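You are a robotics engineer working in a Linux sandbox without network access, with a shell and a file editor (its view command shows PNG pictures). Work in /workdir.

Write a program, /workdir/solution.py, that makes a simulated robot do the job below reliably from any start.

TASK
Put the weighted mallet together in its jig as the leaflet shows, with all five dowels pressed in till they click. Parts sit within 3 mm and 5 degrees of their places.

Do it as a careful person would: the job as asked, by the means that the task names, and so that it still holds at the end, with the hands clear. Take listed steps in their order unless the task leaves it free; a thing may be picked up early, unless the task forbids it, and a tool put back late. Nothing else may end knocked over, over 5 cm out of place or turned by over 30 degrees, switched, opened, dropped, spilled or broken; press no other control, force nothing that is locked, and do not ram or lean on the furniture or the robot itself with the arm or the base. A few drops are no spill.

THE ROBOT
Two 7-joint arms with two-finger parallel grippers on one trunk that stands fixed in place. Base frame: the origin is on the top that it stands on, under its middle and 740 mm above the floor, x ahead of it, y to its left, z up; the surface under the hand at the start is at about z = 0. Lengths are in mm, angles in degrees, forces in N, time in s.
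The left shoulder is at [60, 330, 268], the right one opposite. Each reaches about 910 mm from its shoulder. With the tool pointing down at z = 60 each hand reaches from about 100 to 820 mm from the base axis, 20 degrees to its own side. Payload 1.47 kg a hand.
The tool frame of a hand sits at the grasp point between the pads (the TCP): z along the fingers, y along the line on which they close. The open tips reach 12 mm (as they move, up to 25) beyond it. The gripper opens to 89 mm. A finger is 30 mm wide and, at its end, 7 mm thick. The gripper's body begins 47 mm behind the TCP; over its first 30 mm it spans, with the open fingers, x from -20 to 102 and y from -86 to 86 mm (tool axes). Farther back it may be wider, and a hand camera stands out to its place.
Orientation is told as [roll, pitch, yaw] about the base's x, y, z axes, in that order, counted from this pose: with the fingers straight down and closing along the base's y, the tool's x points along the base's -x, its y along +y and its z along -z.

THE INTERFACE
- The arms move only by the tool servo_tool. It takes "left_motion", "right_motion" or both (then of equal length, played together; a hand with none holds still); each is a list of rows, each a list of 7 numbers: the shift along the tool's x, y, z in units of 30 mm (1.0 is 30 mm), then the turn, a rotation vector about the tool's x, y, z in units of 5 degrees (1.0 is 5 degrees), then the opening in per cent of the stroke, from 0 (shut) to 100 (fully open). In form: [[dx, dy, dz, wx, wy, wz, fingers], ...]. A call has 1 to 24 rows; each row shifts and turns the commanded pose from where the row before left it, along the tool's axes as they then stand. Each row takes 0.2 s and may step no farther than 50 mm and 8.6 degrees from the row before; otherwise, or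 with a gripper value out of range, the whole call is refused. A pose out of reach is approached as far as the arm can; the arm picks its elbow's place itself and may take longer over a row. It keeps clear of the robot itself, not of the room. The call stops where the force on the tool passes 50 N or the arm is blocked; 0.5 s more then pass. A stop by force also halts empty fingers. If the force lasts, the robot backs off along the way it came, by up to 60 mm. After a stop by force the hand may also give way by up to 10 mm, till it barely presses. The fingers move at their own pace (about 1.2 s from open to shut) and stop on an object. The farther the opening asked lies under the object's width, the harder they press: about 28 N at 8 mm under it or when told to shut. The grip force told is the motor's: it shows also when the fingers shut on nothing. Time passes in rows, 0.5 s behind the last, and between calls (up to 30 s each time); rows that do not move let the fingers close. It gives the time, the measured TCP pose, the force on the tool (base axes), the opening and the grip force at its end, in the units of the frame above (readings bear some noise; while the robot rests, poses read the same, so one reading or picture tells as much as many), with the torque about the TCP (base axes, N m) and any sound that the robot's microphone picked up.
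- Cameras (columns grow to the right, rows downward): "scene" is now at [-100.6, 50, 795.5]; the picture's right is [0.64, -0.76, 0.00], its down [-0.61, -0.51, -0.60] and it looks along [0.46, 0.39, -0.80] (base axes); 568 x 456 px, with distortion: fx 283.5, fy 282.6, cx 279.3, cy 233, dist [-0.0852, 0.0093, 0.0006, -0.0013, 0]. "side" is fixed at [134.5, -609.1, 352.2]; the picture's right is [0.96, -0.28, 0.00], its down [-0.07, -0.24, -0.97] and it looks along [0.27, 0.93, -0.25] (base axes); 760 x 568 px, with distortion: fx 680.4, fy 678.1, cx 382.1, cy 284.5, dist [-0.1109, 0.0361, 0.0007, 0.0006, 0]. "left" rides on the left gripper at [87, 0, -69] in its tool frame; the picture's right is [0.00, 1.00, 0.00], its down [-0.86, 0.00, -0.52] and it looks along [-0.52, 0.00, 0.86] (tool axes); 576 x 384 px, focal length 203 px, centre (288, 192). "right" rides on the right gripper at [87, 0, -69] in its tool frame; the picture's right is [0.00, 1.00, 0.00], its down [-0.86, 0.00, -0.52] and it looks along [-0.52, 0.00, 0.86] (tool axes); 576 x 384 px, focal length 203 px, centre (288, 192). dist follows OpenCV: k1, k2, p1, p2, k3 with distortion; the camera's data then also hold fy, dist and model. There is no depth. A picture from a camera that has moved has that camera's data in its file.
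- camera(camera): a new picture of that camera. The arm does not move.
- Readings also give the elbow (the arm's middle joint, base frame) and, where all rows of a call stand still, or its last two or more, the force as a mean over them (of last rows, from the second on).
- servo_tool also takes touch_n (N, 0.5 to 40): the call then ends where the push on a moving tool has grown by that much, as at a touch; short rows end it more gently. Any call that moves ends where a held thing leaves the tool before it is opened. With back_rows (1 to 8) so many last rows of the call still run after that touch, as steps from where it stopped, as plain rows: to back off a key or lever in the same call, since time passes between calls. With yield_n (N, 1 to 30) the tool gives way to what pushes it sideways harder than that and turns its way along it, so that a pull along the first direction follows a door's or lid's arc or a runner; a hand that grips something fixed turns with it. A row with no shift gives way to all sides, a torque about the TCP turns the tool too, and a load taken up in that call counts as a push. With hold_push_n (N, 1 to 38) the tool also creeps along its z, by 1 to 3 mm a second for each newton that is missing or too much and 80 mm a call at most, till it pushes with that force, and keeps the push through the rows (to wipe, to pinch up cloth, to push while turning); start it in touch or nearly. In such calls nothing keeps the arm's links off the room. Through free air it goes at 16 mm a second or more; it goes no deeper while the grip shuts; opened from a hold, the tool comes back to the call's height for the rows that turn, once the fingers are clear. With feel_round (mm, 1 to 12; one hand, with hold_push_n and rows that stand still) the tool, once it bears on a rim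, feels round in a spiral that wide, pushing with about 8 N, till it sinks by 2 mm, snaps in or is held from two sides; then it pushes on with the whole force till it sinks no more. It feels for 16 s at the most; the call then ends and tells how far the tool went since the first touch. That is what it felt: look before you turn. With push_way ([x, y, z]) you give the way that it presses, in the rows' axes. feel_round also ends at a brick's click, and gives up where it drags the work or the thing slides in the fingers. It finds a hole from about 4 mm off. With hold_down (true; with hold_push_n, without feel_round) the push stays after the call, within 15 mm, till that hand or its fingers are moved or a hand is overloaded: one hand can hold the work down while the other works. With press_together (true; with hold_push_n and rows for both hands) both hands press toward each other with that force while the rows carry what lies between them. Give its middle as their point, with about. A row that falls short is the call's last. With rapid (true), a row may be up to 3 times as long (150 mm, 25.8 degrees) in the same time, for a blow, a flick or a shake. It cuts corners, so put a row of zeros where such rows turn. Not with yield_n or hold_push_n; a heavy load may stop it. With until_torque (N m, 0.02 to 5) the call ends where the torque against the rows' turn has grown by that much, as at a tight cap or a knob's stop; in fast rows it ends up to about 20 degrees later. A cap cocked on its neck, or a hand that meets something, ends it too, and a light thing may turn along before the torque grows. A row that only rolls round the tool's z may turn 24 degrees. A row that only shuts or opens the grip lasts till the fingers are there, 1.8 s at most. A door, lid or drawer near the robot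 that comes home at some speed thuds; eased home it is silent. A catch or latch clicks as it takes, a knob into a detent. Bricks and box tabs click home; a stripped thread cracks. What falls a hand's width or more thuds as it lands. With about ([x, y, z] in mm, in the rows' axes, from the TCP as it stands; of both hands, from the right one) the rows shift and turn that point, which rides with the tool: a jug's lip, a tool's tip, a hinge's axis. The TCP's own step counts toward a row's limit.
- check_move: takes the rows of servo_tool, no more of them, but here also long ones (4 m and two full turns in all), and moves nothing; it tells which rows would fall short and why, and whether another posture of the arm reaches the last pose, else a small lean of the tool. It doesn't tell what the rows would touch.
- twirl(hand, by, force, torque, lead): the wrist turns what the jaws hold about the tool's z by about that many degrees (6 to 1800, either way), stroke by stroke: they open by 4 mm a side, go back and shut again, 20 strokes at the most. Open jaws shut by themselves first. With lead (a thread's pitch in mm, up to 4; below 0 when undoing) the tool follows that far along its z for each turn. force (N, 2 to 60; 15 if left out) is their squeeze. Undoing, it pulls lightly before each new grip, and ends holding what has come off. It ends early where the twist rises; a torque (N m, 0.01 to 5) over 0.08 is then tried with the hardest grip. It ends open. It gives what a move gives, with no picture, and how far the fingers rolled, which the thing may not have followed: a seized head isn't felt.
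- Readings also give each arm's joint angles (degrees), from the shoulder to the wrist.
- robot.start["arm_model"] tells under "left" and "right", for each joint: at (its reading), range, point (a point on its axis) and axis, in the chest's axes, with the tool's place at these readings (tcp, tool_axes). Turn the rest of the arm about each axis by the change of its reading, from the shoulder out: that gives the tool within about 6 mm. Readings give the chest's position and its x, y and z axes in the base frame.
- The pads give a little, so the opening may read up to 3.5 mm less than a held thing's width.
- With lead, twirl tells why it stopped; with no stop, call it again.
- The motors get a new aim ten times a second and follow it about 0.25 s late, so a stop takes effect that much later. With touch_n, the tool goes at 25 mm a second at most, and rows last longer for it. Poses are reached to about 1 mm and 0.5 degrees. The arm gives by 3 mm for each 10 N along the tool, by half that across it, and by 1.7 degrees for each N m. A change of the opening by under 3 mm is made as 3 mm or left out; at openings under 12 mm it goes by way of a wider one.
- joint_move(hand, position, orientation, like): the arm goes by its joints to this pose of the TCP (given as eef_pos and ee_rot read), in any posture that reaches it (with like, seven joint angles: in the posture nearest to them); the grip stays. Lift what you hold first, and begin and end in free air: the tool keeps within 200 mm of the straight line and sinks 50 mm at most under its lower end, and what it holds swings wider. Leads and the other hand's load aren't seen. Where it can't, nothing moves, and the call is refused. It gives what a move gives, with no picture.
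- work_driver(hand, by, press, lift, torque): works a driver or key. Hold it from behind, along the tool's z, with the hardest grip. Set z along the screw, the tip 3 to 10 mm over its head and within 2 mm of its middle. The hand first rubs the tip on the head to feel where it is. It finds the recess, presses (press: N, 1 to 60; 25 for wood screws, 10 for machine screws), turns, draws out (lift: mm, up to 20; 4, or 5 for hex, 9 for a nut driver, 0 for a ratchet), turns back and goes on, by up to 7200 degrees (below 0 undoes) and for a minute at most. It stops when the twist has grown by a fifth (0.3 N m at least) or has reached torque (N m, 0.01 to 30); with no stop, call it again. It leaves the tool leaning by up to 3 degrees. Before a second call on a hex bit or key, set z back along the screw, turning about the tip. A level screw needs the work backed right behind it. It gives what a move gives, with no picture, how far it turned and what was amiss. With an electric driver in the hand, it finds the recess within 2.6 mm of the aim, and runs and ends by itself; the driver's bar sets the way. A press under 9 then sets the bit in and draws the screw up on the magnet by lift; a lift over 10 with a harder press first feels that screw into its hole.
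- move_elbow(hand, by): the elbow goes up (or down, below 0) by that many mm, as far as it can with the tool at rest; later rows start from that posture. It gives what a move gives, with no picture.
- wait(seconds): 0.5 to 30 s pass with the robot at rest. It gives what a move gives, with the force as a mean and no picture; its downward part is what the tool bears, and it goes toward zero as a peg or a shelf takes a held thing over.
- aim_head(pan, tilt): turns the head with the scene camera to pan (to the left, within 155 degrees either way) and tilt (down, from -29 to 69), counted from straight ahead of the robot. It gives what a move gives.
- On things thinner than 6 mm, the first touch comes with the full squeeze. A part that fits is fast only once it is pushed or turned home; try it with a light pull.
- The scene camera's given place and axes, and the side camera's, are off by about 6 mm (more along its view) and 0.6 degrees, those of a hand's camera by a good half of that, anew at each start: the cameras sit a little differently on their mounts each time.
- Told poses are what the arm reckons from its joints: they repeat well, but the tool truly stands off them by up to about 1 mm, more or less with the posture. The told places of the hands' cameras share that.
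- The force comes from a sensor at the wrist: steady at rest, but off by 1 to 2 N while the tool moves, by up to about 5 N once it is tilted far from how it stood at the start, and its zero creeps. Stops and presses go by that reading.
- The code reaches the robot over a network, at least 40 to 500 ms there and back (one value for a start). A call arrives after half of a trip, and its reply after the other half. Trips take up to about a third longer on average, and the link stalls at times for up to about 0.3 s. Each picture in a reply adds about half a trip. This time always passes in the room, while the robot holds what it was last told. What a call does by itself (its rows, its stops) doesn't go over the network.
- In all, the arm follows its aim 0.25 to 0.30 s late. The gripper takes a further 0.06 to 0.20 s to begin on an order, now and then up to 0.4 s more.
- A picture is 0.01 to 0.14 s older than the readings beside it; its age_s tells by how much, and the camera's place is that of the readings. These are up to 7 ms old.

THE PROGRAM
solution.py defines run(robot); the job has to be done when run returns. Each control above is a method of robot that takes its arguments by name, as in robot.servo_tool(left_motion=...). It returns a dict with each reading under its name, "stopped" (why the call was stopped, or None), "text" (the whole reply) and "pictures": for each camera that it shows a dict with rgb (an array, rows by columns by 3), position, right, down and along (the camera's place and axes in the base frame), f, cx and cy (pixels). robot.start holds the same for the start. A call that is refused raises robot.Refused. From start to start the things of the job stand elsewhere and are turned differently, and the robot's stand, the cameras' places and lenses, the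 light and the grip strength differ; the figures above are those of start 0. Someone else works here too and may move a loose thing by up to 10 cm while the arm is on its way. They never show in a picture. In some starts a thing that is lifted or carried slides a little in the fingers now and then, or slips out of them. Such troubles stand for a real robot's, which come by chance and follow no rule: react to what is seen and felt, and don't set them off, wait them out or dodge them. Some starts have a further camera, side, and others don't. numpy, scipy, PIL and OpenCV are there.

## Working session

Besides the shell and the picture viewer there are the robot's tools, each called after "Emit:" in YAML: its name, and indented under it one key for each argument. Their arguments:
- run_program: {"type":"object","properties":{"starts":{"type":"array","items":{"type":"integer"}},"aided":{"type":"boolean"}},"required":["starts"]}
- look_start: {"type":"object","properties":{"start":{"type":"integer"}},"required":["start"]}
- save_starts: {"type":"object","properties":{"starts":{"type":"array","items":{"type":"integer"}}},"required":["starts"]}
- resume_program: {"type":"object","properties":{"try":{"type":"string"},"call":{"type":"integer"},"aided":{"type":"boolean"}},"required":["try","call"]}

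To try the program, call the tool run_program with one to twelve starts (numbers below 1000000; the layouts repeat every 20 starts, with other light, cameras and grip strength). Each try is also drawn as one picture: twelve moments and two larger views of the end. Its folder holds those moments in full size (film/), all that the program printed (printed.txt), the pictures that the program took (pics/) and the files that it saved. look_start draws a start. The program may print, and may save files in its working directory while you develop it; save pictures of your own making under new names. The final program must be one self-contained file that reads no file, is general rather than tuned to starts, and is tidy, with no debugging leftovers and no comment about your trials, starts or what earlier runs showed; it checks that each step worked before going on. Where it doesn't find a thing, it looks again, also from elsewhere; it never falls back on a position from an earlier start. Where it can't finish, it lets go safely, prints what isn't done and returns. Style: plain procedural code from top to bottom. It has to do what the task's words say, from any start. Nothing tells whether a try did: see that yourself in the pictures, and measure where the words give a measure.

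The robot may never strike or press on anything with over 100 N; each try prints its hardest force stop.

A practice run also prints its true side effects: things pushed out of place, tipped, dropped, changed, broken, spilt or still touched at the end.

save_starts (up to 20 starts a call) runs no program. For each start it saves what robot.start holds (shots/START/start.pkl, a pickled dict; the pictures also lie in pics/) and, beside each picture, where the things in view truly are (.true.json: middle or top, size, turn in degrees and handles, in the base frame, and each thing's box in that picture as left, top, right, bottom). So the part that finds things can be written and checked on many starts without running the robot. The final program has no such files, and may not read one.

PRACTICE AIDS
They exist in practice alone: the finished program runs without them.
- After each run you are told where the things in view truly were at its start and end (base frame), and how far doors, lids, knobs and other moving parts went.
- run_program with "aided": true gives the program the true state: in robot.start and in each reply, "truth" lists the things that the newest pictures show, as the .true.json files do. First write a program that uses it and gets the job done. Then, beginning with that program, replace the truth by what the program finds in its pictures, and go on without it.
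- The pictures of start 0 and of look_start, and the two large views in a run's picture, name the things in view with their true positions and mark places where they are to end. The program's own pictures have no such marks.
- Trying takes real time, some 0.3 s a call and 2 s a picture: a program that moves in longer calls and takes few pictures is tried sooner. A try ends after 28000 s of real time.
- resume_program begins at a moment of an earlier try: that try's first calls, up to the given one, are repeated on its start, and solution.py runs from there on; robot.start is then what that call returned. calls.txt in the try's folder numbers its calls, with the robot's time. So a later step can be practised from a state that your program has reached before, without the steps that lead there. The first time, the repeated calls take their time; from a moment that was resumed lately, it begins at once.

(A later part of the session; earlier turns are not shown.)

```bash
cd /workdir && cat src/p3.py
```

```text
# ---------------------------------------------------------------- Finding things

def overlap(thing):
    """How deep the thing would stick in the table or in what else is known to be there; below 0 if it floats."""
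    points = carried(thing['pose'], KINDS[thing['kind']]['skin'])
    points = np.vstack([points, (points + middle_of(thing)) / 2, middle_of(thing)])
    return -clearances(points, blockers_of(thing)).min()


def plausibility(thing):
    """Nothing for a thing that would stick in another, and less than 1 for one that rests on nothing known."""
    depth = overlap(thing)
    return 0.0 if depth > (3.5 if is_round(thing) else 6) else 0.7 if depth < -3.5 else 1.0


def score_of(thing, views):
    edges, colour = support(thing, views)
    return edges * min(KINDS[thing['kind']].get('vivid', 1.0), colour / 0.5)


def best_of(finds):
    return max([(0.0, None)] + finds, key=lambda find: find[0])


def lying_level(kind, guesses, views):
    """Scores and measured poses of a thing that rests on something level, from guesses at them."""
    finds = []
    for _, pose in guesses:
        thing = dict(kind=kind, pose=pose)
        if -4 < overlap(thing) < 9:
            fit([flat(thing, 5, 5)], views)
            finds.append((score_of(thing, views) * plausibility(thing), thing['pose']))
    return finds


def finds_on(kind, views, ground, reach):
    """Scores and poses at which a thing of this kind stands on the ground plane."""
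    return lying_level(kind, search(kind, views, ground, shift(), reach), views)


def straight_edges(views, plane, reach, length, spin, count):
    """Scores and poses of straight lines along the plane's y, beyond which it gets brighter along x."""
    steps, total = 0, 1e-6
    for _, hues, weight, _ in plan_view(views, plane, reach, 3.0):
        slope = cv2.Sobel(cv2.GaussianBlur(hues[..., 2], (0, 0), 1.0), cv2.CV_32F, 0, 1) / 8
        steps, total = steps + weight * np.tanh(slope / 0.03), total + weight
    along = np.arange(-length / 2 - 45, length / 2 + 46, 3.0)
    pattern = np.c_[0 * along, along], np.where(np.abs(along) <= length / 2, 1.0, -0.5)
    matches = best_matches(steps / total, pattern, np.arange(-spin, spin + 0.1, 1.0), 3.0, 1.0, count)
    return [(score, plane @ pose) for score, pose in matches if score > 0.35]


def jig_pose():
    return all_of('jig')[0]['pose']


def align(fixtures, views, reach):
    """Fits the place on its hand of the camera that took these views, and within reach that of the fixtures."""
    entries = [flat(thing, reach, reach / 3) for thing in fixtures]
    for widths in ((12, 9, 6, 4), (4, 2.5, 1.5, 1.5)) if views else ():
        fit(entries, views, widths, mount=(3, 3, 5, 0.4, 0.4, 0.4))


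def find_fixture(kind, views):
    """Finds the jig or the rack anew, allowing for cameras that sit a little off; gives how sure the find is."""
    earlier, mounts, finds = all_of(kind), robot_state['mount'], []
    things[:] = others_than(*earlier)
    for _, pose in finds_on(kind, views, shift(400, 150), 400):
        thing, robot_state['mount'] = dict(kind=kind, pose=pose), dict(mounts)
        for hand, reach in (('left', 5), ('right', 0)):
            align([thing], [view for view in views if view['hand'] == hand], reach)
        finds.append((score_of(thing, views), thing['pose']))
    robot_state['mount'] = mounts
    score, pose = best_of(finds)
    things.extend([dict(kind=kind, pose=pose, fixed=True)] if score else earlier)
    return score


def find_room(views):
    """Finds the wall on the jig's left and the leaflets that lean behind it."""
    things[:] = others_than(*all_of('wall'), *all_of('leaflet'))
    for _, pose in straight_edges(views, jig_pose() @ shift(0, 450) @ turn(z=-90), 249, 400, 2, 1):
        things.append(dict(kind='wall', pose=shift(y=pose[1, 3])))
    for _, pose in straight_edges(views, jig_pose() @ shift(100, -250), 600, 420, 9, 20):
        apart = all(np.linalg.norm(pose[:3, 3] - other['pose'][:3, 3]) > 430 for other in all_of('leaflet'))
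        if apart and 60 < carried(inverse(jig_pose()), pose[:3, 3])[0] < 200:
            things.append(dict(kind='leaflet', pose=pose @ turn(y=LEAFLET_LEAN)))


def look_at(hand, point, distance, heading):
    """Takes the open hand to where its camera sees this point, and looks. Gives a list of one view, or of none."""
    solids, outline = surroundings(hand), hand_points(STROKE)
    bearing = heading_of(np.subtract(point[:2], SHOULDERS[hand][:2]))
    options, refusals = itertools.product((0, -15, 15, -30, 30, -45), (0, 30, -30, 60, -60), (0, 50, 100)), 0
    for lean, swing, farther in sorted(options, key=lambda option: np.abs(option) @ (2, 1, 0.7)):
        tool = (shift(*point) @ turn(z=bearing) @ turn(y=lean) @ shift(z=distance + farther)
                @ pointing_down(heading + swing - bearing))
        points = carried(tool, outline)
        if refusals < 3 and points[:, 2].min() > CARRY_HEIGHT and clearances(points, solids).min() > 25:
            posture = posture_for(hand, [tool], solids, 0)
            if posture is not None:
                try:
                    travel(hand, tool, posture)
                    return [look(hand)]
                except Refusal:
                    refusals += 1
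    return []


def looks_round(hand, point, distance, headings=(70, 0, -70)):
    return [view for heading in headings for view in look_at(hand, point, distance, heading)]


def overview(twist=0.0, more=()):
    """Views of the table all round the jig."""
    places = [(-260, -240, 70), (-90, -260, 90), (70, -250, 100), (0, 230, 0), (-250, 200, 0), *more]
    return [view for x, y, heading in places
            for view in look_at('left', carried(jig_pose(), (x, y, 0)), 230, heading + twist)]


def fixture_views(hand, twist=0):
    """Views of the jig and the rack from three sides."""
    views = looks_round(hand, carried(jig_pose(), (-70, -60, 0)), 170, np.add((90, 0, -90), twist))
    if not views:
        raise Trouble('the jig cannot be looked at')
    return views


def calibrate(hand, views, reach):
    """Measures where the camera sits on the hand, by these views of the fixtures."""
    align(all_of('jig') + all_of('rack'), views, reach)
    robot_state['calibrated'].add(hand)


def register(view, focus):
    """Corrects the view's tool pose by what it shows of the fixed things round this point.

    The work has some play in its jig, so where it is near it has the last word.
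    """
    hand = view['hand']
    mount, fixed = robot_state['mount'][hand], [thing for thing in others_than() if thing.get('fixed')]
    work = [thing for thing in fixed if thing['kind'] not in FIXTURES and np.linalg.norm(middle_of(thing) - focus) < 110]
    for marks, reach, spin in ((fixed, 0.6, 0.1), (work, 1.0, 0.05)):
        if marks:
            fit([flat(thing, 0, 0) for thing in marks], [view], (3, 2, 1.5), (reach,) * 3 + (spin,) * 3, focus)
    view['tool'] = camera_of(view) @ inverse(mount)
    robot_state['mount'][hand] = mount
    return view


def survey_from_afar():
    """Finds the jig and the room roughly, with the hands high up; gives the views."""
    views = [view_from(hand, robot_state['robot'].start['pictures'][hand]) for hand in SHOULDERS]
    for way in ((0, 0, 0), (-60, -40, 70), (-40, -60, 30), (0, 120, 0)):
        if any(way):
            glide('left', shift(*way) @ robot_state['aim']['left'])
            views.append(look('left'))
        if find_fixture('jig', views) > PLAIN:
            break
    if not all_of('jig'):
        raise Trouble('the jig was not found')
    find_room(views)
    return views


def survey_fixtures():
    """Finds the jig again from close by, and the rack of dowels; gives the views."""
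    for twist, least in ((0, PLAIN), (-25, PLAIN), (25, CERTAIN)):
        views = fixture_views('left', twist)
        if find_fixture('jig', views) > least:
            align(all_of('jig'), views, 5)
            if find_fixture('rack', views) > least:
                calibrate('left', views, 5)
                return views
    raise Trouble('the jig and the rack were not found')


def survey():
    """Finds the fixtures, the room and the loose parts."""
    far_views = survey_from_afar()
    park('right')
    views = survey_fixtures()
    things.extend(dict(kind='dowel', pose=all_of('rack')[0]['pose'] @ shift(x, y, 4)) for x, y in RACK_HOLES)
    views += overview()
    find_room(views + far_views[1:2])
    middle = jig_pose() @ shift(-90, -30)
    for kind in LOOSE_PARTS:
        score, pose = best_of(finds_on(kind, with_known_edges(views), middle, 430))
        things.append(dict(kind=kind, pose=pose if score > SURE else middle, lost=score <= SURE, unseen=score <= SURE))
        if score > SURE:
            robot_state['spots'].append(middle_of(things[-1]) * (1, 1, 0))
    robot_state['first views'] = with_known_edges(views)


def holes_shown(part, pose, views):
    """How many more of its holes the pictures show than fail to show, if the part has this pose."""
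    spec, count = KINDS[part['kind']], 0
    holes = np.array([(x, y, spec['boxes'][0][5]) for x, y, _ in spec['holes']], float)
    ring, centres = np.array([turn(z=a)[:3, 0] for a in range(0, 360, 45)]), carried(pose, holes)
    for view in views:
        inner, outer = (np.median(sample(view['hues'], project(view, carried(pose, holes[:, None] + radius * ring))[0])[..., 2], 1)
                        for radius in (1.5, 8))
        facing = unit(camera_of(view)[:3, 3] - centres) @ pose[:3, 2] > 0.4
        count += np.sign(outer - inner - 0.2)[facing & (outer > 2.5) & in_sight(view, centres, blockers_of(part))].sum()
    return count


def check_face(part, views):
    """Corrects the pose of a part with blind holes, if the pictures show that they are in its other face."""
    if KINDS[part['kind']].get('blind'):
        part['pose'] = max(part['pose'], turned_over(part['kind'], part['pose']), key=lambda pose: holes_shown(part, pose, views))


def confirm(part, view):
    """Measures a part where it is thought to be, or finds it on the table close by; says whether it was seen."""
    x, y, _ = middle_of(part)
    part['lost'] = True
    views = with_known_edges([view])
    finds = finds_on(part['kind'], views, shift(x, y), 130) if tilt_of(part['pose']) < 45 else []
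    for widths in ((6, 4, 2.5, 1.5, 1.5), (2.5, 1.5, 1.5)):
        again = dict(kind=part['kind'], pose=part['pose'])
        fit([flat(again, 3, 3)], views, widths)
        finds.append((max(score_of(again, views), 0.7 * support(again, views)[0]) + 0.04, again['pose']))
    score, pose = best_of(finds)
    if score > SURE:
        part.update(pose=pose, lost=False, plain=score > PLAIN)
        check_face(part, [view])
    return not part['lost']


def stances_of(kind):
    """The ways in which a part may lie on something level."""
    if 'radius' in KINDS[kind]:
        return [shift(), turn(y=90)]
    return [shift()] + {'block': [turn(x=90), turn(y=90)], 'handle': [turn(x=90)]}.get(kind, [turn(y=90)])


def dropped(kind, pose):
    """This pose, at the lowest height at which the part sticks in nothing."""
    thing = dict(kind=kind, pose=pose)
    thing['pose'] = shift(z=-foot_of(thing)) @ pose
    while overlap(thing) > 1 and foot_of(thing) < 80:
        thing['pose'] = shift(z=2) @ thing['pose']
    return thing['pose']


def leaning(kind, pose, views):
    """The score and pose of a part near this level pose that may lean in any way."""
    thing, finds = dict(kind=kind, pose=pose), []
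    middle = middle_of(thing)
    views = sorted(views, key=lambda view: np.linalg.norm(camera_of(view)[:3, 3] - middle))[:4]
    frame = shift(*middle) @ turn(z=heading_of(min(pose[:3, :3].T, key=lambda axis: abs(axis[2]))))
    leans = [(0, 0)] + [lean for angle in (14, -14, 30, -30) for lean in ((0, angle), (angle, 0))]
    for start in [pose] + [dropped(kind, frame @ turn(*lean) @ inverse(frame) @ pose) for lean in leans]:
        thing['pose'] = start
        axes, spin = (start[:3, :3], 0) if is_round(thing) else (np.eye(3), 10)
        for widths in ((10, 7, 5, 3), (3, 2, 1.5)):
            fit([(thing, axes, (6, 6, 6, 10, 10, spin))], views, widths)
        finds.append((score_of(thing, views) * plausibility(thing) - 0.06, thing['pose']))
    return max(finds, key=lambda find: find[0])


def seated(kind, site, views):
    """The score and pose of a part as it may sit in its place, all the way down or not."""
    finds = []
    for height in np.arange(0, site['entry'] + 4, 4):
        thing = dict(kind=kind, pose=pose_at(site, height))
        fit([(thing, np.eye(3), (0.6, 0.6, 1.5, 0.4, 0.4, 0 if is_round(thing) else 0.6))], views, (3, 2, 1.5, 1.5))
        finds.append((score_of(thing, views) - 0.03 * (height > 0), thing['pose']))
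    return max(finds, key=lambda find: find[0])


def apart(kind, finds, count):
    """The best few of these finds that lie in different places."""
    kept, middle = [], KINDS[kind]['middle']
    for score, pose in sorted(finds, key=lambda find: -find[0]):
        if all(np.linalg.norm((carried(pose, middle) - carried(other, middle))[:2]) > 15 for _, other in kept):
            kept.append((score, pose))
    return kept[:count]


def doubt(part):
    """Has the part looked for anew; unless it was plainly seen, a find at this place will count for less."""
    part['lost'] = True
    if not part.get('plain'):
        part['doubted'].append(middle_of(part))


def credit(part, score, pose):
    """What is left of a find's score if it looks like what was there all along, or has failed before."""
    found = dict(kind=part['kind'], pose=pose)
    if not part.get('unseen'):
        score -= max(0.0, score_of(found, robot_state['first views']) - 0.08)
    return score * 0.6 ** sum(np.linalg.norm(middle_of(found) - place) < 15 for place in part['doubted'])


def finds_anyhow(part, views, centre, reach, sites):
    """The likeliest scores and poses of a part within reach of the centre: in a site, level on something, or leaning.

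    The views of a leaning part agree at no level, so where they are few each is also searched by itself.
    """
    kind, marked, tops = part['kind'], with_known_edges(views), {0}
    for thing in others_than():
        if 'hue' in KINDS[thing['kind']] and solid_distances(np.array([centre]), solids_of([thing])).min() < reach + 70:
            tops.add(round(carried(thing['pose'], (0, 0, KINDS[thing['kind']]['boxes'][0][5]))[2] / 2) * 2)
    finds = [seated(kind, site, views if kind == 'weight' else marked) for site in sites
             if np.linalg.norm(site['frame'][:2, 3] - centre[:2]) < reach + 20]
    for stance in stances_of(kind):
        guesses = [guess for top in tops for guess in search(kind, marked, shift(*centre[:2], top), stance, reach, 6)]
        singly = [guess for view in (marked if len(marked) <= 3 else [])
                  for guess in search(kind, [view], shift(*centre[:2], np.median(list(tops))), stance, reach, 2)]
        finds += lying_level(kind, guesses, marked)
        finds += [leaning(kind, pose, marked) for _, pose in apart(kind, guesses, 2) + apart(kind, singly, 2)]
    return apart(kind, [(credit(part, score, pose), pose) for score, pose in apart(kind, finds, 8)], 2)


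def seek(part, sites):
    """Finds a part that is not where it was thought to be, however it has come to lie."""
    centre, finds = middle_of(part) * (1, 1, 0), []
    views = looks_round('left', centre, 150) or [look('left')]
    for reach, least in ((150, CERTAIN), (430, SURE), (430, 0.7 * SURE)):
        if reach > 150:
            centre = carried(jig_pose(), (-90, -30, 0))
            views += overview(chance.uniform(-70, 20), [(-40, 0, 0), (-280, -30, 0)])
        for score, pose in finds_anyhow(part, views, centre, reach, sites):
            if score > SURE / 2 and best_of(finds)[0] < CERTAIN:
                middle = carried(pose, KINDS[part['kind']]['middle'])
                close = looks_round('left', middle, 115)
                views += close
                finds += finds_anyhow(part, close or views, middle, 24, sites)
        score, pose = best_of(finds)
        if score > least:
            part.update(pose=pose, lost=False, unseen=False, plain=False)
            check_face(part, views)
            return
    raise Trouble(f"the {part['kind']} was not found")
```

```bash
cd /workdir && sed -n 1,300p src/p4.py
```

```text
# ---------------------------------------------------------------- Choosing a hold and a place

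def site_at(frame, spins, entry=0.0, release=0.0, resting=shift(), final=False):
    """A place for a part: its seat, the turns it may take, and how high above that it meets the work and is let go."""
    return dict(frame=frame, spins=spins, entry=entry, release=release, resting=resting, final=final)


def pose_at(site, height):
    return site['frame'] @ shift(z=height) @ site['resting']


def site_of(step):
    """The step's place: in the jig for the first cheek, in its block for a weight, else on that cheek as it lies."""
    kind, x, y, seat, entry, release = step
    frame, cheek = jig_pose(), all_of('marked cheek')[0]
    if kind != 'marked cheek':
        skew = (heading_of(cheek['pose'][:3, 0]) - heading_of(frame[:3, 0]) + 90) % 180 - 90
        frame = shift(*cheek['pose'][:2, 3] - frame[:2, 3]) @ frame @ turn(z=0 if kind == 'handle' else skew)
    frame = frame @ shift(x, y, seat)
    if kind == 'weight':
        blocks = [block['pose'][:2, 3] for block in all_of('block')]
        frame[:2, 3] = min(blocks, key=lambda xy: np.linalg.norm(xy - frame[:2, 3]))
    return site_at(frame, range(0, 360, KINDS[kind].get('period', 15)), entry - seat, release - seat, final=True)


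def empty_rack_holes():
    sites = [site_at(all_of('rack')[0]['pose'] @ shift(x, y, 4), [0], 16) for x, y in RACK_HOLES]
    return [site for site in sites if not any(in_place(dowel, site) for dowel in all_of('dowel') if not dowel.get('lost'))]


def spare_sites(part, stances, goal=None):
    """Free places to set a part down, turned by one of the stances: on the jig's plate, or where parts have lain.

    With a goal, only those from which the left hand can take the part on to it.
    Where the fingers stand out under a squat part, they let it go a little above the place.
    """
    kind, solids = part['kind'], solids_of(others_than())
    frames = [jig_pose() @ shift(-110, y, 16) for y in (0, -54, 54)] + [shift(*spot) for spot in robot_state['spots']]
    sites = [site_at(frame, range(0, 360, 45), resting=resting_pose(kind, stance)) for frame in frames for stance in stances
             if clearances(carried(frame, [(0, 0, 22)]), solids).min() > 15]
    for site in sites if goal else []:
        period = KINDS[kind].get('period', 1)
        onward = {spin: plan_move('left', dict(kind=kind, pose=site['frame'] @ turn(z=spin) @ site['resting']), [goal], (0,))
                  for spin in {spin % period for spin in site['spins']}}
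        site['spins'] = [spin for spin in site['spins'] if onward[spin % period]]
    squat = [site for site in sites if kind != 'dowel' and carried(site['resting'], KINDS[kind]['middle'])[2] < 40]
    return sites + [dict(site, release=height) for height in (6, 13) for site in squat]


def closings_on(part):
    """The lines along which the fingers may close on a part as it lies: direction, width and a point."""
    spec, pose = KINDS[part['kind']], part['pose']
    if not is_round(part):
        size, point = np.ptp(spec['corners'], axis=0), carried(pose, (spec.get('hold', 0), 0, spec['middle'][2]))
        return [(pose[:3, axis], size[axis], point) for axis in range(3) if size[axis] < STROKE - 20]
    axis, middle = pose[:3, 2], middle_of(part)
    if abs(axis[2]) > 0.9:
        return [(unit(np.cross(axis, turn(z=a)[:3, 0])), 2 * spec['radius'], middle) for a in range(0, 180, 15)]
    return [(unit(np.cross(axis, (0, 0, 1))), 2 * spec['radius'], middle), (axis, spec['boxes'][0][5], middle)]


def holds_on(part, tilts):
    """Ways to hold a part as it lies: a cost, the tool's pose and the width between the pads."""
    axis, holds = part['pose'][:3, 2], []
    for (closing, width, point), sign in itertools.product(closings_on(part), (1, -1)):
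        if abs(closing[2]) > 0.6:
            continue
        frame = shift(*point)
        ahead = unit(np.cross(sign * closing, (0, 0, -1)))
        frame[:3, :3] = np.c_[ahead, sign * closing, np.cross(ahead, sign * closing)]
        if abs(axis @ closing) < 0.5:
            frame = frame @ turn(y=(heading_of((axis @ frame[:3, 2], axis @ ahead)) + 45) % 90 - 45)
        corners = carried(inverse(frame) @ part['pose'], KINDS[part['kind']]['corners'])
        top, height, extent = corners[:, 2].min(), np.ptp(corners[:, 2]), np.clip(np.ptp(corners[:, 0]) / 2, 16, 65)
        least = height / 2 + 2 if is_round(part) and abs(axis[2]) <= 0.9 and height < 25 else 7
        depths = ((28, 20) if height > 40 else (15,)) + (12, 9.5, 7)
        depths = sorted({min(depth, height - 1.3) for depth in depths}, reverse=True)
        for tilt, share, (rank, depth) in itertools.product(tilts, (0, 0.33, -0.33, 0.66, -0.66), enumerate(depths)):
            if depth >= least:
                corner = 15 * math.sin(math.radians(tilt))
                tool = (frame @ shift(share * extent + corner, 0, top + depth - abs(corner))
                        @ turn(y=tilt) @ shift(z=-fingertip(width)))
                cost = 6 * abs(share) + 1.2 * rank + abs(abs(tilt) - abs(tilts[0])) / 4 + abs(heading_of(tool[:3, 0])) / 150
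                holds.append((cost, tool, width))
    return holds


def grip_of(part, tool):
    """The part's pose in this tool frame; if either way up will do, it is counted with its top toward the hand."""
    grip = inverse(tool) @ part['pose']
    return turned_over(part['kind'], grip) if grip[2, 2] > 0.01 and not KINDS[part['kind']].get('blind') else grip


def hand_fits(tool, gaps, solids, grow=0.0):
    points = carried(tool, np.vstack([hand_points(gap, grow) for gap in gaps]))
    if points[:, 2].min() < 0.8:
        return False
    solids = solids_near(solids, carried(tool, (20, 0, -75)), 160)
    return all(clearances(points[first::5], solids).min() > 0.8 for first in range(5))


def hover_over(tool):
    return raised(shift(z=65) @ tool, hand_points(STROKE), CARRY_HEIGHT + 3)


def is_over(hand, tool, wrist):
    """Whether the hand hovers over this pose, with its wrist on that side."""
    now = robot_state['aim'][hand]
    return (np.linalg.norm(tool[:2, 3] - now[:2, 3]) < 12 and abs(hover_over(tool)[2, 3] - now[2, 3]) < 12
            and side_of(joints_of(hand)) == wrist and np.linalg.norm(turn_between(tool, now)) < 12)


def reaches(hand, tool, solids, wrist, barred):
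    """Whether the arm reaches this pose and the one above it; barred keeps the like of what it does not."""
    key = (wrist, *np.round(tool[:3, 3] / 50), *np.round(tool[:3, :2].ravel() * 8))
    hover = hover_over(tool)
    if (key not in barred and hand_fits(hover, [STROKE], solids, 8)
            and posture_for(hand, [tool, hover], solids, wrist) is not None):
        return True
    barred.add(key)
    return False


def setting_for(hand, part, grip, width, sites, solids, wrist, barred):
    """The first of these sites, turned as is best, at which the hand can let go of a part so held; or None."""
    for site in sites:
        near, ways = solids_near(solids, site['frame'][:3, 3], 300), []
        for spin in site['spins']:
            turned = dict(site, frame=site['frame'] @ turn(z=spin))
            tool = pose_at(turned, site['release']) @ inverse(grip)
            if angle_between(tool[:3, 2], (0, 0, -1)) < (14 if site['final'] else 62):
                ways.append((abs(heading_of(tool[:3, 0]) - 5), tool, turned))
        for _, tool, turned in sorted(ways, key=lambda way: way[0]):
            body = carried(pose_at(turned, site['entry'] + 3), KINDS[part['kind']]['skin'])
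            if (hand_fits(tool, [width, width + 12], near, 1.5) and clearances(body, near).min() > 1
                    and reaches(hand, tool, solids, wrist, barred)):
                return turned
    return None


def has_failed(part, tool):
    """Whether the hand has already been tried on the part in about this pose."""
    return any(np.linalg.norm(tool[:3, 3] - old[:3, 3]) < 7 and abs(tool[:3, 1] @ old[:3, 1]) > 0.9
               for old in part.get('failed', []))


def plan_move(hand, part, sites, tilts):
    """The best way for this hand to take the part to one of the sites; or None."""
    solids, own = obstacles_for(hand, part), solids_of([part])
    near, settings, barred = solids_near(solids, middle_of(part), 300), {}, set()
    holds = [hold for hold in holds_on(part, tilts) if not has_failed(part, hold[1])]
    postures = [(cost + 3 * abs(wrist) - 4 * is_over(hand, tool, wrist), number, wrist)
                for number, (cost, tool, _) in enumerate(holds) for wrist in (0, 1, -1)]
    options = [(cost + extra, number, wrist, spare, grow) for cost, number, wrist in postures
               for extra, spare, grow in ((0, 12, 6), (1, 11, 3), (3, 8, 1.5), (6, 5, 0))]
    ruled_out = set()
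    for _, number, wrist, spare, grow in sorted(options):
        _, tool, width = holds[number]
        if (number, wrist) in ruled_out:
            continue
        ruled_out.add((number, wrist))
        grip = grip_of(part, tool)
        key = (wrist, *np.round(grip[:3, 2 if is_round(part) else 0:] * 5).ravel())
        if settings.get(key, True) is None:
            continue
        if not hand_fits(tool, [width + 5], near):
            ruled_out.update({(number, 0), (number, 1), (number, -1)})
        elif not hand_fits(tool, [width + spare, width], near, grow) or not hand_fits(tool, [width + spare], own):
            ruled_out.remove((number, wrist))
        elif reaches(hand, tool, solids, wrist, barred):
            settings[key] = setting_for(hand, part, grip, width, sites, solids, wrist, barred)
            if settings[key]:
                return dict(hand=hand, tool=tool, wrist=wrist, width=width, spare=spare, site=settings[key])
    return None


def slid(point, way, twist):
    """The motion that twists a thing about the upright through this point and shifts it along the way."""
    return shift(*point + way) @ turn(z=twist) @ shift(*-point)


def room_round(hold, width, solids):
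    """A measure of the room that the hand has round this hold, and above it."""
    fingers = clearances(carried(shift(z=8) @ hold, hand_points(width + 20)), solids).min()
    above = clearances(carried(hover_over(hold), hand_points(STROKE)), solids).min()
    return min(fingers, 8) + min(above, 24) / 3


def tops_of(part):
    """Points on top of a part: over its middle, and near the ends of a long one."""
    spec, tops = KINDS[part['kind']], []
    size = np.ptp(spec['corners'], axis=0)
    for share in (0, -0.35, 0.35) if size.max() > 100 else (0,):
        tops.append(carried(part['pose'], spec['middle'] + share * size * (size == size.max())))
        while solid_distances(np.array(tops[-1:]), solids_of([part])).min() < -0.2:
            tops[-1][2] += 0.5
    return tops


def ways_out(part, solids):
    """The slides and twists that give a part most room: a heading, the stages of the motion, and where to touch it."""
    tops, axis, skin = tops_of(part), part['pose'][:3, 2], carried(part['pose'], KINDS[part['kind']]['skin'])
    _, hold, width = min(holds_on(part, (0,)), key=lambda hold: hold[0], default=(0, shift(*tops[0]) @ FINGERS_DOWN, 60))
    least, room, ways = min(clearances(skin, solids).min(), 0) - 1, room_round(hold, width, solids), []
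    slides = [(length, heading_of(jig_pose()[:3, 0]) + heading, 0)
              for length in (25, 50, 80, 120, 170) for heading in range(0, 360, 15)]
    for length, heading, twist in slides + [(0, heading_of(axis), twist) for twist in range(-80, 81, 10)]:
        way = length * turn(z=heading)[:3, 0]
        rolls = is_round(part) and abs(axis[2]) < 0.9 and abs(axis @ way) < 0.8 * length
        motions = [slid(tops[0], way * share, twist * share) for share in np.linspace(0, 1, 15)]
        gain = room_round(motions[-1] @ hold, width, solids) - room
        if gain > 2 and not rolls and all(clearances(carried(motion, skin), solids).min() > least for motion in motions):
            ways.append((length / 30 + abs(twist) / 40 - gain, heading, motions[::2], tops[:1] if twist else tops))
    return [(heading, motions, top) for _, heading, motions, tops in sorted(ways, key=lambda way: way[0])[:8] for top in tops]


def plan_drag(part):
    """How the shut fingertips can slide or twist a part that no hold fits, so that it gets more room; or None."""
    solids = obstacles_for('left', part)
    near = solids_near(solids, middle_of(part), 450)
    touches = [shift(), shift(y=4), shift(y=-4), shift(11), shift(-11)] + [turn(y=-lean) @ shift(-15) for lean in (20, 35, 50)]
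    for (heading, motions, top), touch, spin in itertools.product(ways_out(part, near), touches, (0, 180, 90, -90, 30, -30)):
        tool = shift(*top) @ pointing_down(heading + spin) @ touch @ shift(z=-fingertip(0))
        passed, hover = [motion @ tool for motion in motions], hover_over(tool)
        if (not has_failed(part, tool) and all(hand_fits(pose, [0], near) for pose in passed)
                and hand_fits(hover, [STROKE], solids)):
            for wrist in (0, 1, -1):
                if posture_for('left', [tool, hover, *passed], solids, wrist) is not None:
                    return dict(hand='left', tool=tool, wrist=wrist, motion=motions[-1])
    return None


def ways_round(part, site):
    """Where a part may be set down on the way to its site, and at what tilts to hold it for that; the best first.

    One with the wrong face up is stood on its end with its faces to the sides, to be laid down from there.
    """
    up, steep = uprightness(part['kind'], part['pose']), (45, -45, 35, -35, 55, -55)
    if up > 0.8:
        return [(spare_sites(part, [shift()], site), (0, 12, -12, 25, -25, 40, -40))]
    if up < -0.5:
        on_end = [dict(spare, spins=(0, 180)) for spare in spare_sites(part, [turn(x=90), turn(x=-90)])]
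        return [(on_end, steep), (spare_sites(part, [turn(x=180)]), (0, 12, -12, 25, -25))]
    across = np.array((1, 0, 0) if abs(part['pose'][2, 1]) > 0.7 and not is_round(part) else (0, 1, 0))
    toppled = [turn(*across * lean) for lean in ((90, -90) if is_round(part) else (38, -38))]
    return [(spare_sites(part, [shift()], site), steep), (spare_sites(part, toppled), (0, 15, -15, 30, -30))]


def next_move(part, site):
    """Straight to its place if that can be done; else to where the part can be taken better."""
    hands = [hand for hand in SHOULDERS if part['refused'].count(hand) < 3]
    direct = 'left' in hands and uprightness(part['kind'], part['pose']) > 0.8
    plan = plan_move('left', part, [site], (0, 10, -10)) if direct else None
    for hand, (stopovers, tilts) in itertools.product(hands, [] if plan else ways_round(part, site)):
        plan = plan or plan_move(hand, part, stopovers, tilts)
    plan = plan or plan_drag(part)
    if not plan:
        part.update(failed=[], refused=[])
        doubt(part)
        raise Trouble(f"there is no way to take hold of the {part['kind']}")
    return plan


# ---------------------------------------------------------------- Handling

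def line_up_over(part, site):
    """Brings a hand over the part and measures it from there; gives the plan and that view."""
    view = None
    for attempt in range(5):
        plan, expected = next_move(part, site), middle_of(part)
        hand, hover = plan['hand'], hover_over(plan['tool'])
        if view and view['hand'] == hand and is_over(hand, plan['tool'], plan['wrist']):
            return plan, view
        park(OTHER[hand])
        if hand not in robot_state['calibrated']:
            calibrate(hand, fixture_views(hand), 0)
        try:
            travel(hand, hover, posture_for(hand, [plan['tool'], hover], obstacles_for(hand, part), plan['wrist']))
        except Refusal:
            part['failed'].append(plan['tool'])
            part['refused'].append(hand)
            continue
        view = register(look(hand), middle_of(part))
        if not confirm(part, view):
            raise Trouble(f"the {part['kind']} is not where it was")
        for other in others_than(part):
            if other['kind'] in LOOSE_PARTS and not other.get('fixed') and solid_distances(
                    np.array([middle_of(part)]), solids_of([other])).min() < 90:
                fit([flat(other, 2, 2)], [view], (4, 2.5, 1.5))
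        if attempt >= 2 and np.linalg.norm(middle_of(part) - expected) < 3:
            return dict(plan, tool=shift(*middle_of(part) - expected) @ plan['tool']), view
    raise Trouble(f"the {part['kind']} does not keep its place")


def note_miss(part, plan):
    """Keeps a hold from being tried again; after every third miss the part is looked for anew."""
    part['failed'].append(plan['tool'])
    if len(part['failed']) % 3 == 0:
```

```bash
cd /workdir && sed -n 300,600p src/p4.py
```

```text
    if len(part['failed']) % 3 == 0:
        doubt(part)


def pick_up(part, plan, view):
    hand, width = plan['hand'], plan['width']
    told = robot_state['aim'][hand] @ inverse(view['tool'])
    target = told @ plan['tool']
    set_gap(hand, width + plan['spare'])
    glide(hand, shift(z=45) @ target)
    glide(hand, target, 4, touch_n=5)
    if np.linalg.norm(tool_of(hand)[:3, 3] - target[:3, 3]) > 2.5:
        note_miss(part, plan)
        raise Trouble(f"the fingers did not get down to the {part['kind']}")
    set_gap(hand, width - 8.5 if width > 21 else 0)
    if abs(gap_of(hand) - width) > 3:
        set_gap(hand, max(gap_of(hand) + 6, width + plan['spare']))
        note_miss(part, plan)
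        raise Trouble(f"the fingers did not close on the {part['kind']}")
    grip = grip_of(part, inverse(told) @ robot_state['aim'][hand])
    robot_state['load'][hand] = {'thing': part, 'grip': grip, 'first grip': grip, 'width': width}
    part.update(failed=[], refused=[], stuck=False, clicks=robot_state['clicks'])
    rise(hand)


def drag(part, plan, view):
    """Slides or twists a part under the shut fingertips."""
    target = robot_state['aim']['left'] @ inverse(view['tool']) @ plan['tool']
    set_gap('left', 0)
    glide('left', shift(z=20) @ target)
    glide('left', shift(z=-4) @ target, 2, touch_n=3)
    part['lost'] = True
    if abs(tool_of('left')[2, 3] - target[2, 3]) < 3:
        end = robot_state['aim']['left'] @ inverse(plan['tool']) @ plan['motion'] @ plan['tool']
        glide('left', end, 6, hold_push_n=6, push_way=(-target[2, :3]).tolist())
        part.update(pose=plan['motion'] @ part['pose'], failed=[], refused=[])
    else:
        note_miss(part, plan)
    robot_state['aim']['left'] = tool_of('left')
    glide('left', shift(z=15) @ robot_state['aim']['left'], 5)


def measure_grip(view):
    """Measures how the held part sits in the fingers, where it may have slid or swung since it was taken."""
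    load, tool, finds = load_of(view['hand']), view['tool'], []
    part, pads = load['thing'], shift(z=fingertip(load['width']) - 6)
    for slide, swing in itertools.product((0, 4, 8, 13), (0, 6, -6, 13, -13)):
        part['pose'] = tool @ shift(z=slide) @ pads @ turn(y=swing) @ inverse(pads) @ load['first grip']
        fit([(part, tool[:3, :3], (0.8, 0.4, 2.5, 0.3, 1.0, 0 if is_round(part) else 0.4))], [view], (4, 2.5, 1.5, 1.5))
        finds.append((support(part, [view])[0] - 0.1 * (slide != 0) - 0.1 * (swing != 0), part['pose']))
    score, part['pose'] = max(finds, key=lambda find: find[0])
    load['grip'] = inverse(tool) @ part['pose']
    return score


def height_over(part, site):
    """How high the part is above its seat."""
    middle = KINDS[part['kind']]['middle']
    return (carried(part['pose'], middle) - carried(pose_at(site, 0), middle))[2]


def aim_at(hand, site):
    """Brings the held part just above its place, by what the camera shows of both."""
    for _ in range(4):
        view = register(look(hand), site['frame'][:3, 3])
        measure_grip(view)
        error = inverse(view['tool']) @ pose_at(site, site['entry'] + 7) @ inverse(load_of(hand)['grip'])
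        lowest = pose_at(site, site['release'] + 3) @ inverse(load_of(hand)['grip'])
        if not hand_fits(lowest, [gap_of(hand)], surroundings(hand)):
            raise Trouble('the part has slid too far in the fingers')
        if glide(hand, robot_state['aim'][hand] @ error, 5, touch_n=6):
            raise Trouble('the part met something on the way to its place')
        if np.linalg.norm(error[:2, 3]) < 0.6 and abs(error[2, 3]) < 3:
            break


def lower_into(hand, site):
    """Lowers the held part to where it is let go, feeling for the way in if it meets a rim; says whether it is in."""
    part, still = load_of(hand)['thing'], [[0, 0, 0, 0, 0, 0, robot_state['opening'][hand]]] * 3
    deep_enough = max(site['release'] + 2.5, site['entry'] - 13)
    for may_feel in (True, True, False):
        depth = height_over(part, site) - site['release'] + (3 if site['release'] == 0 else 0)
        glide(hand, shift(z=-depth) @ robot_state['aim'][hand], 2, touch_n=4)
        height = height_over(part, site)
        if height < site['release'] + 2.5 or height > site['entry'] + 4 or not may_feel:
            return height < deep_enough
        felt = call('servo_tool', **{f'{hand}_motion': still}, hold_push_n=9, feel_round=3,
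                    push_way=(-tool_of(hand)[2, :3]).tolist())
        robot_state['aim'][hand] = tool_of(hand)
        if 'sank' not in felt and height > site['entry'] - 4 and height_over(part, site) > deep_enough:
            return False
        if height_over(part, site) < site['release'] + 1:
            return True


def centre_on(hand, line):
    """Takes a seated part back to the x and y of the TCP at which it was aimed, as the dowels have some play."""
    aims, seat = robot_state['aim'], tool_of(hand)[2, 3]
    for allowed in (1.0, 0.7, 0.7):
        if np.linalg.norm(line - tool_of(hand)[:2, 3]) < allowed:
            break
        glide(hand, shift(z=seat + 2.5 - aims[hand][2, 3]) @ aims[hand])
        glide(hand, shift(*line - tool_of(hand)[:2, 3]) @ aims[hand], 0.5, touch_n=7)
    glide(hand, shift(z=seat - aims[hand][2, 3]) @ aims[hand], 0.5, touch_n=3)


def let_go(hand):
    load = robot_state['load'].pop(hand)
    top = carried(load['thing']['pose'], KINDS[load['thing']['kind']]['corners'])[:, 2].max()
    set_gap(hand, load['width'] + 12)
    glide(hand, robot_state['aim'][hand] @ shift(z=-30), 6)
    rise(hand, max(CARRY_HEIGHT, top + 8))


def put_down(hand, site):
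    part, grip = load_of(hand)['thing'], load_of(hand)['grip']
    low = pose_at(site, site['release']) @ inverse(grip)
    hover = raised(pose_at(site, site['entry'] + 16) @ inverse(grip), outline_of(hand))
    travel(hand, hover, posture_for(hand, [low, hover], surroundings(hand), side_of(joints_of(hand))))
    if not site['final']:
        glide(hand, shift(z=20) @ low)
        glide(hand, shift(z=-3) @ low, 2, touch_n=2.5)
        let_go(hand)
        part.update(pose=pose_at(site, 0), lost=10 < tilt_of(site['resting']) < 80)
        return
    for _ in range(4):
        aim_at(hand, site)
        at_rest, line = reading(hand, 'contact_force'), tool_of(hand)[:2, 3]
        if lower_into(hand, site):
            if part['kind'] == 'dowel':
                push_down(hand, tool_of(hand)[2, 3] - height_over(part, site), 11, at_rest)
            elif site['release'] == 0:
                centre_on(hand, line)
            let_go(hand)
            part['pose'] = pose_at(site, 0)
            return
        glide(hand, shift(z=max(5.0, site['entry'] + 10 - height_over(part, site))) @ robot_state['aim'][hand], 5)
    raise Trouble(f"the {part['kind']} does not go into its place")


def press(part, site, force):
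    """Presses on a part with the shut fingertips; gives how high they feel it to be above its seat."""
    kind = part['kind']
    spot = (-22 if kind == 'handle' else 0, 0, KINDS[kind]['boxes'][0][5])
    top = carried(part['pose'], spot)
    target = shift(*top) @ pointing_down(0 if kind == 'dowel' else 90) @ shift(z=-fingertip(0))
    above = raised(target, hand_points(0), max(CARRY_HEIGHT, top[2] + 12))
    travel('left', above, posture_for('left', [target, above], surroundings('left'), 0))
    set_gap('left', 0)
    glide('left', above)
    at_rest, lowest = reading('left', 'contact_force'), shift(z=-height_over(part, site) - 6) @ target
    glide('left', lowest, 2, touch_n=3)
    push_down('left', lowest[2, 3], force, at_rest)
    height = tool_of('left')[2, 3] - fingertip(0) - carried(pose_at(site, 0), spot)[2]
    glide('left', shift(z=10) @ robot_state['aim']['left'], 5)
    rise('left')
    return height


def inspect(part, site, known_there):
    """Looks at a part that should be in its place, and measures how it sits there; gives the view."""
    set_gap('left', STROKE)
    over = raised(robot_state['aim']['left'], hand_points(STROKE), site['frame'][2, 3] + 85)
    glide('left', over)
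    part['lost'] = True
    view = register(look('left'), site['frame'][:3, 3])
    score, part['pose'] = seated(part['kind'], site, [view])
    if score < SURE and not known_there:
        raise Trouble(f"the {part['kind']} is not to be seen in its place")
    part['lost'] = False
    check_face(part, [view])
    if uprightness(part['kind'], part['pose']) < 0:
        raise Trouble(f"the {part['kind']} has the wrong face up")
    return view


def in_place(part, site):
    """Whether the part has entered its place, so that at most a push from above is wanting."""
    kind, pose = part['kind'], inverse(site['frame']) @ part['pose']
    period = KINDS[kind].get('period', 1)
    skew = (heading_of(pose[:3, 0]) + period / 2) % period - period / 2
    aside = np.linalg.norm((carried(pose, KINDS[kind]['middle']) - KINDS[kind]['middle'])[:2])
    return aside < 4 and abs(skew) < 4 and uprightness(kind, pose) > 0.99 and height_over(part, site) < site['entry'] - 2


def make_fast(part, site):
    """Sees to it that the part sits all the way down, and that a dowel has clicked."""
    dowel = part['kind'] == 'dowel'
    for force in (28, 36, 42) if dowel else (0, 10, 18):
        clicked = robot_state['clicks'] > part['clicks']
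        felt = force > 0 and -3 < press(part, site, 12 if dowel and clicked else force) < 2
        view = inspect(part, site, felt)
        down = felt or height_over(part, site) < 1.8
        if down and (not dowel or force > 40 or robot_state['clicks'] > part['clicks']):
            part.update(pose=pose_at(site, 0), fixed=True)
            fit([flat(part, 0.8, 0.8)], [view], (3, 2, 1.5, 1.5))
            return
    part['stuck'] = True
    raise Trouble(f"the {part['kind']} does not sit in its place")


def free_hands():
    """Sets down whatever is held, and opens the hands up in the free air."""
    for hand in SHOULDERS:
        rise(hand)
        load = load_of(hand)
        if load:
            part, grip = load['thing'], load['grip']
            stances = [stance @ turn(y=over) for over in (0, 180) for stance in stances_of(part['kind'])]
            site = setting_for(hand, part, grip, load['width'], spare_sites(part, stances), surroundings(hand),
                               side_of(joints_of(hand)), set())
            if site is None or load.get('awkward'):
                glide(hand, shift(z=-foot_of(part) - 3) @ robot_state['aim'][hand], 3, touch_n=4)
                let_go(hand)
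            else:
                load['awkward'] = True
                put_down(hand, site)
            part['lost'] = True
        if gap_of(hand) < STROKE - 3:
            set_gap(hand, STROKE)


def do_step(steps):
    """Takes a part to its place in one of these steps, which are all of a kind; gives the step that is done.

    It tries again whenever something goes wrong.
    """
    kind, sites = steps[0][0], [site_of(step) for step in steps]
    loose = [thing for thing in all_of(kind) if not thing.get('fixed')]
    part = min(loose, key=lambda thing: (bool(thing.get('lost')), middle_of(thing)[0]))
    part.update(clicks=robot_state['clicks'], failed=[], refused=[], doubted=[])
    for _ in range(16):
        try:
            free_hands()
            park('right')
            if part.get('lost'):
                seek(part, sites + (empty_rack_holes() if kind == 'dowel' else []))
            if part.get('stuck') or not any(in_place(part, site) for site in sites):
                plan, view = line_up_over(part, sites[0])
                if 'motion' in plan:
                    drag(part, plan, view)
                    continue
                pick_up(part, plan, view)
                put_down(plan['hand'], plan['site'])
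            for step, site in zip(steps, sites):
                if in_place(part, site):
                    make_fast(part, site)
                    return step
        except Trouble as trouble:
            print(f'Trying again, as {trouble}.')
    raise Trouble(f'the {kind} could not be put in its place')


def begin(robot):
    robot_state.update({'robot': robot, 'reading': robot.start, 'clicks': 0, 'spots': [], 'calibrated': set()})
    robot_state.update({name: {} for name in ('model', 'aim', 'opening', 'load', 'mount', 'grey', 'hand points')})
    things[:] = [dict(kind='trunk', pose=shift())]
    for hand, shoulder in SHOULDERS.items():
        model = {name: np.array(robot.start['arm_model'][hand][name], float)
                 for name in ('at', 'range', 'point', 'axis', 'tcp', 'tool_axes')}
        robot_state['model'][hand] = dict(model, axis=unit(model['axis']))
        robot_state['aim'][hand] = tool_of(hand)
        robot_state['opening'][hand] = 100.0
        robot_state['mount'][hand] = NOMINAL_MOUNT
        things.append(dict(kind='column', pose=shift(*shoulder[:2])))
    prepare_models()


def run(robot):
    begin(robot)
    to_do = list(STEPS)
    try:
        survey()
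        while to_do:
            to_do.remove(do_step([step for step in to_do if step[0] == to_do[0][0]]))
        print('The mallet is put together.')
    except Trouble as trouble:
        print(f'Giving up, as {trouble}. Not in place:', ', '.join(step[0] for step in to_do))
    for _ in range(3):
        try:
            free_hands()
            rise('left', 200)
            return
        except Trouble as trouble:
            print(f'The hands are not clear yet, as {trouble}.')
```

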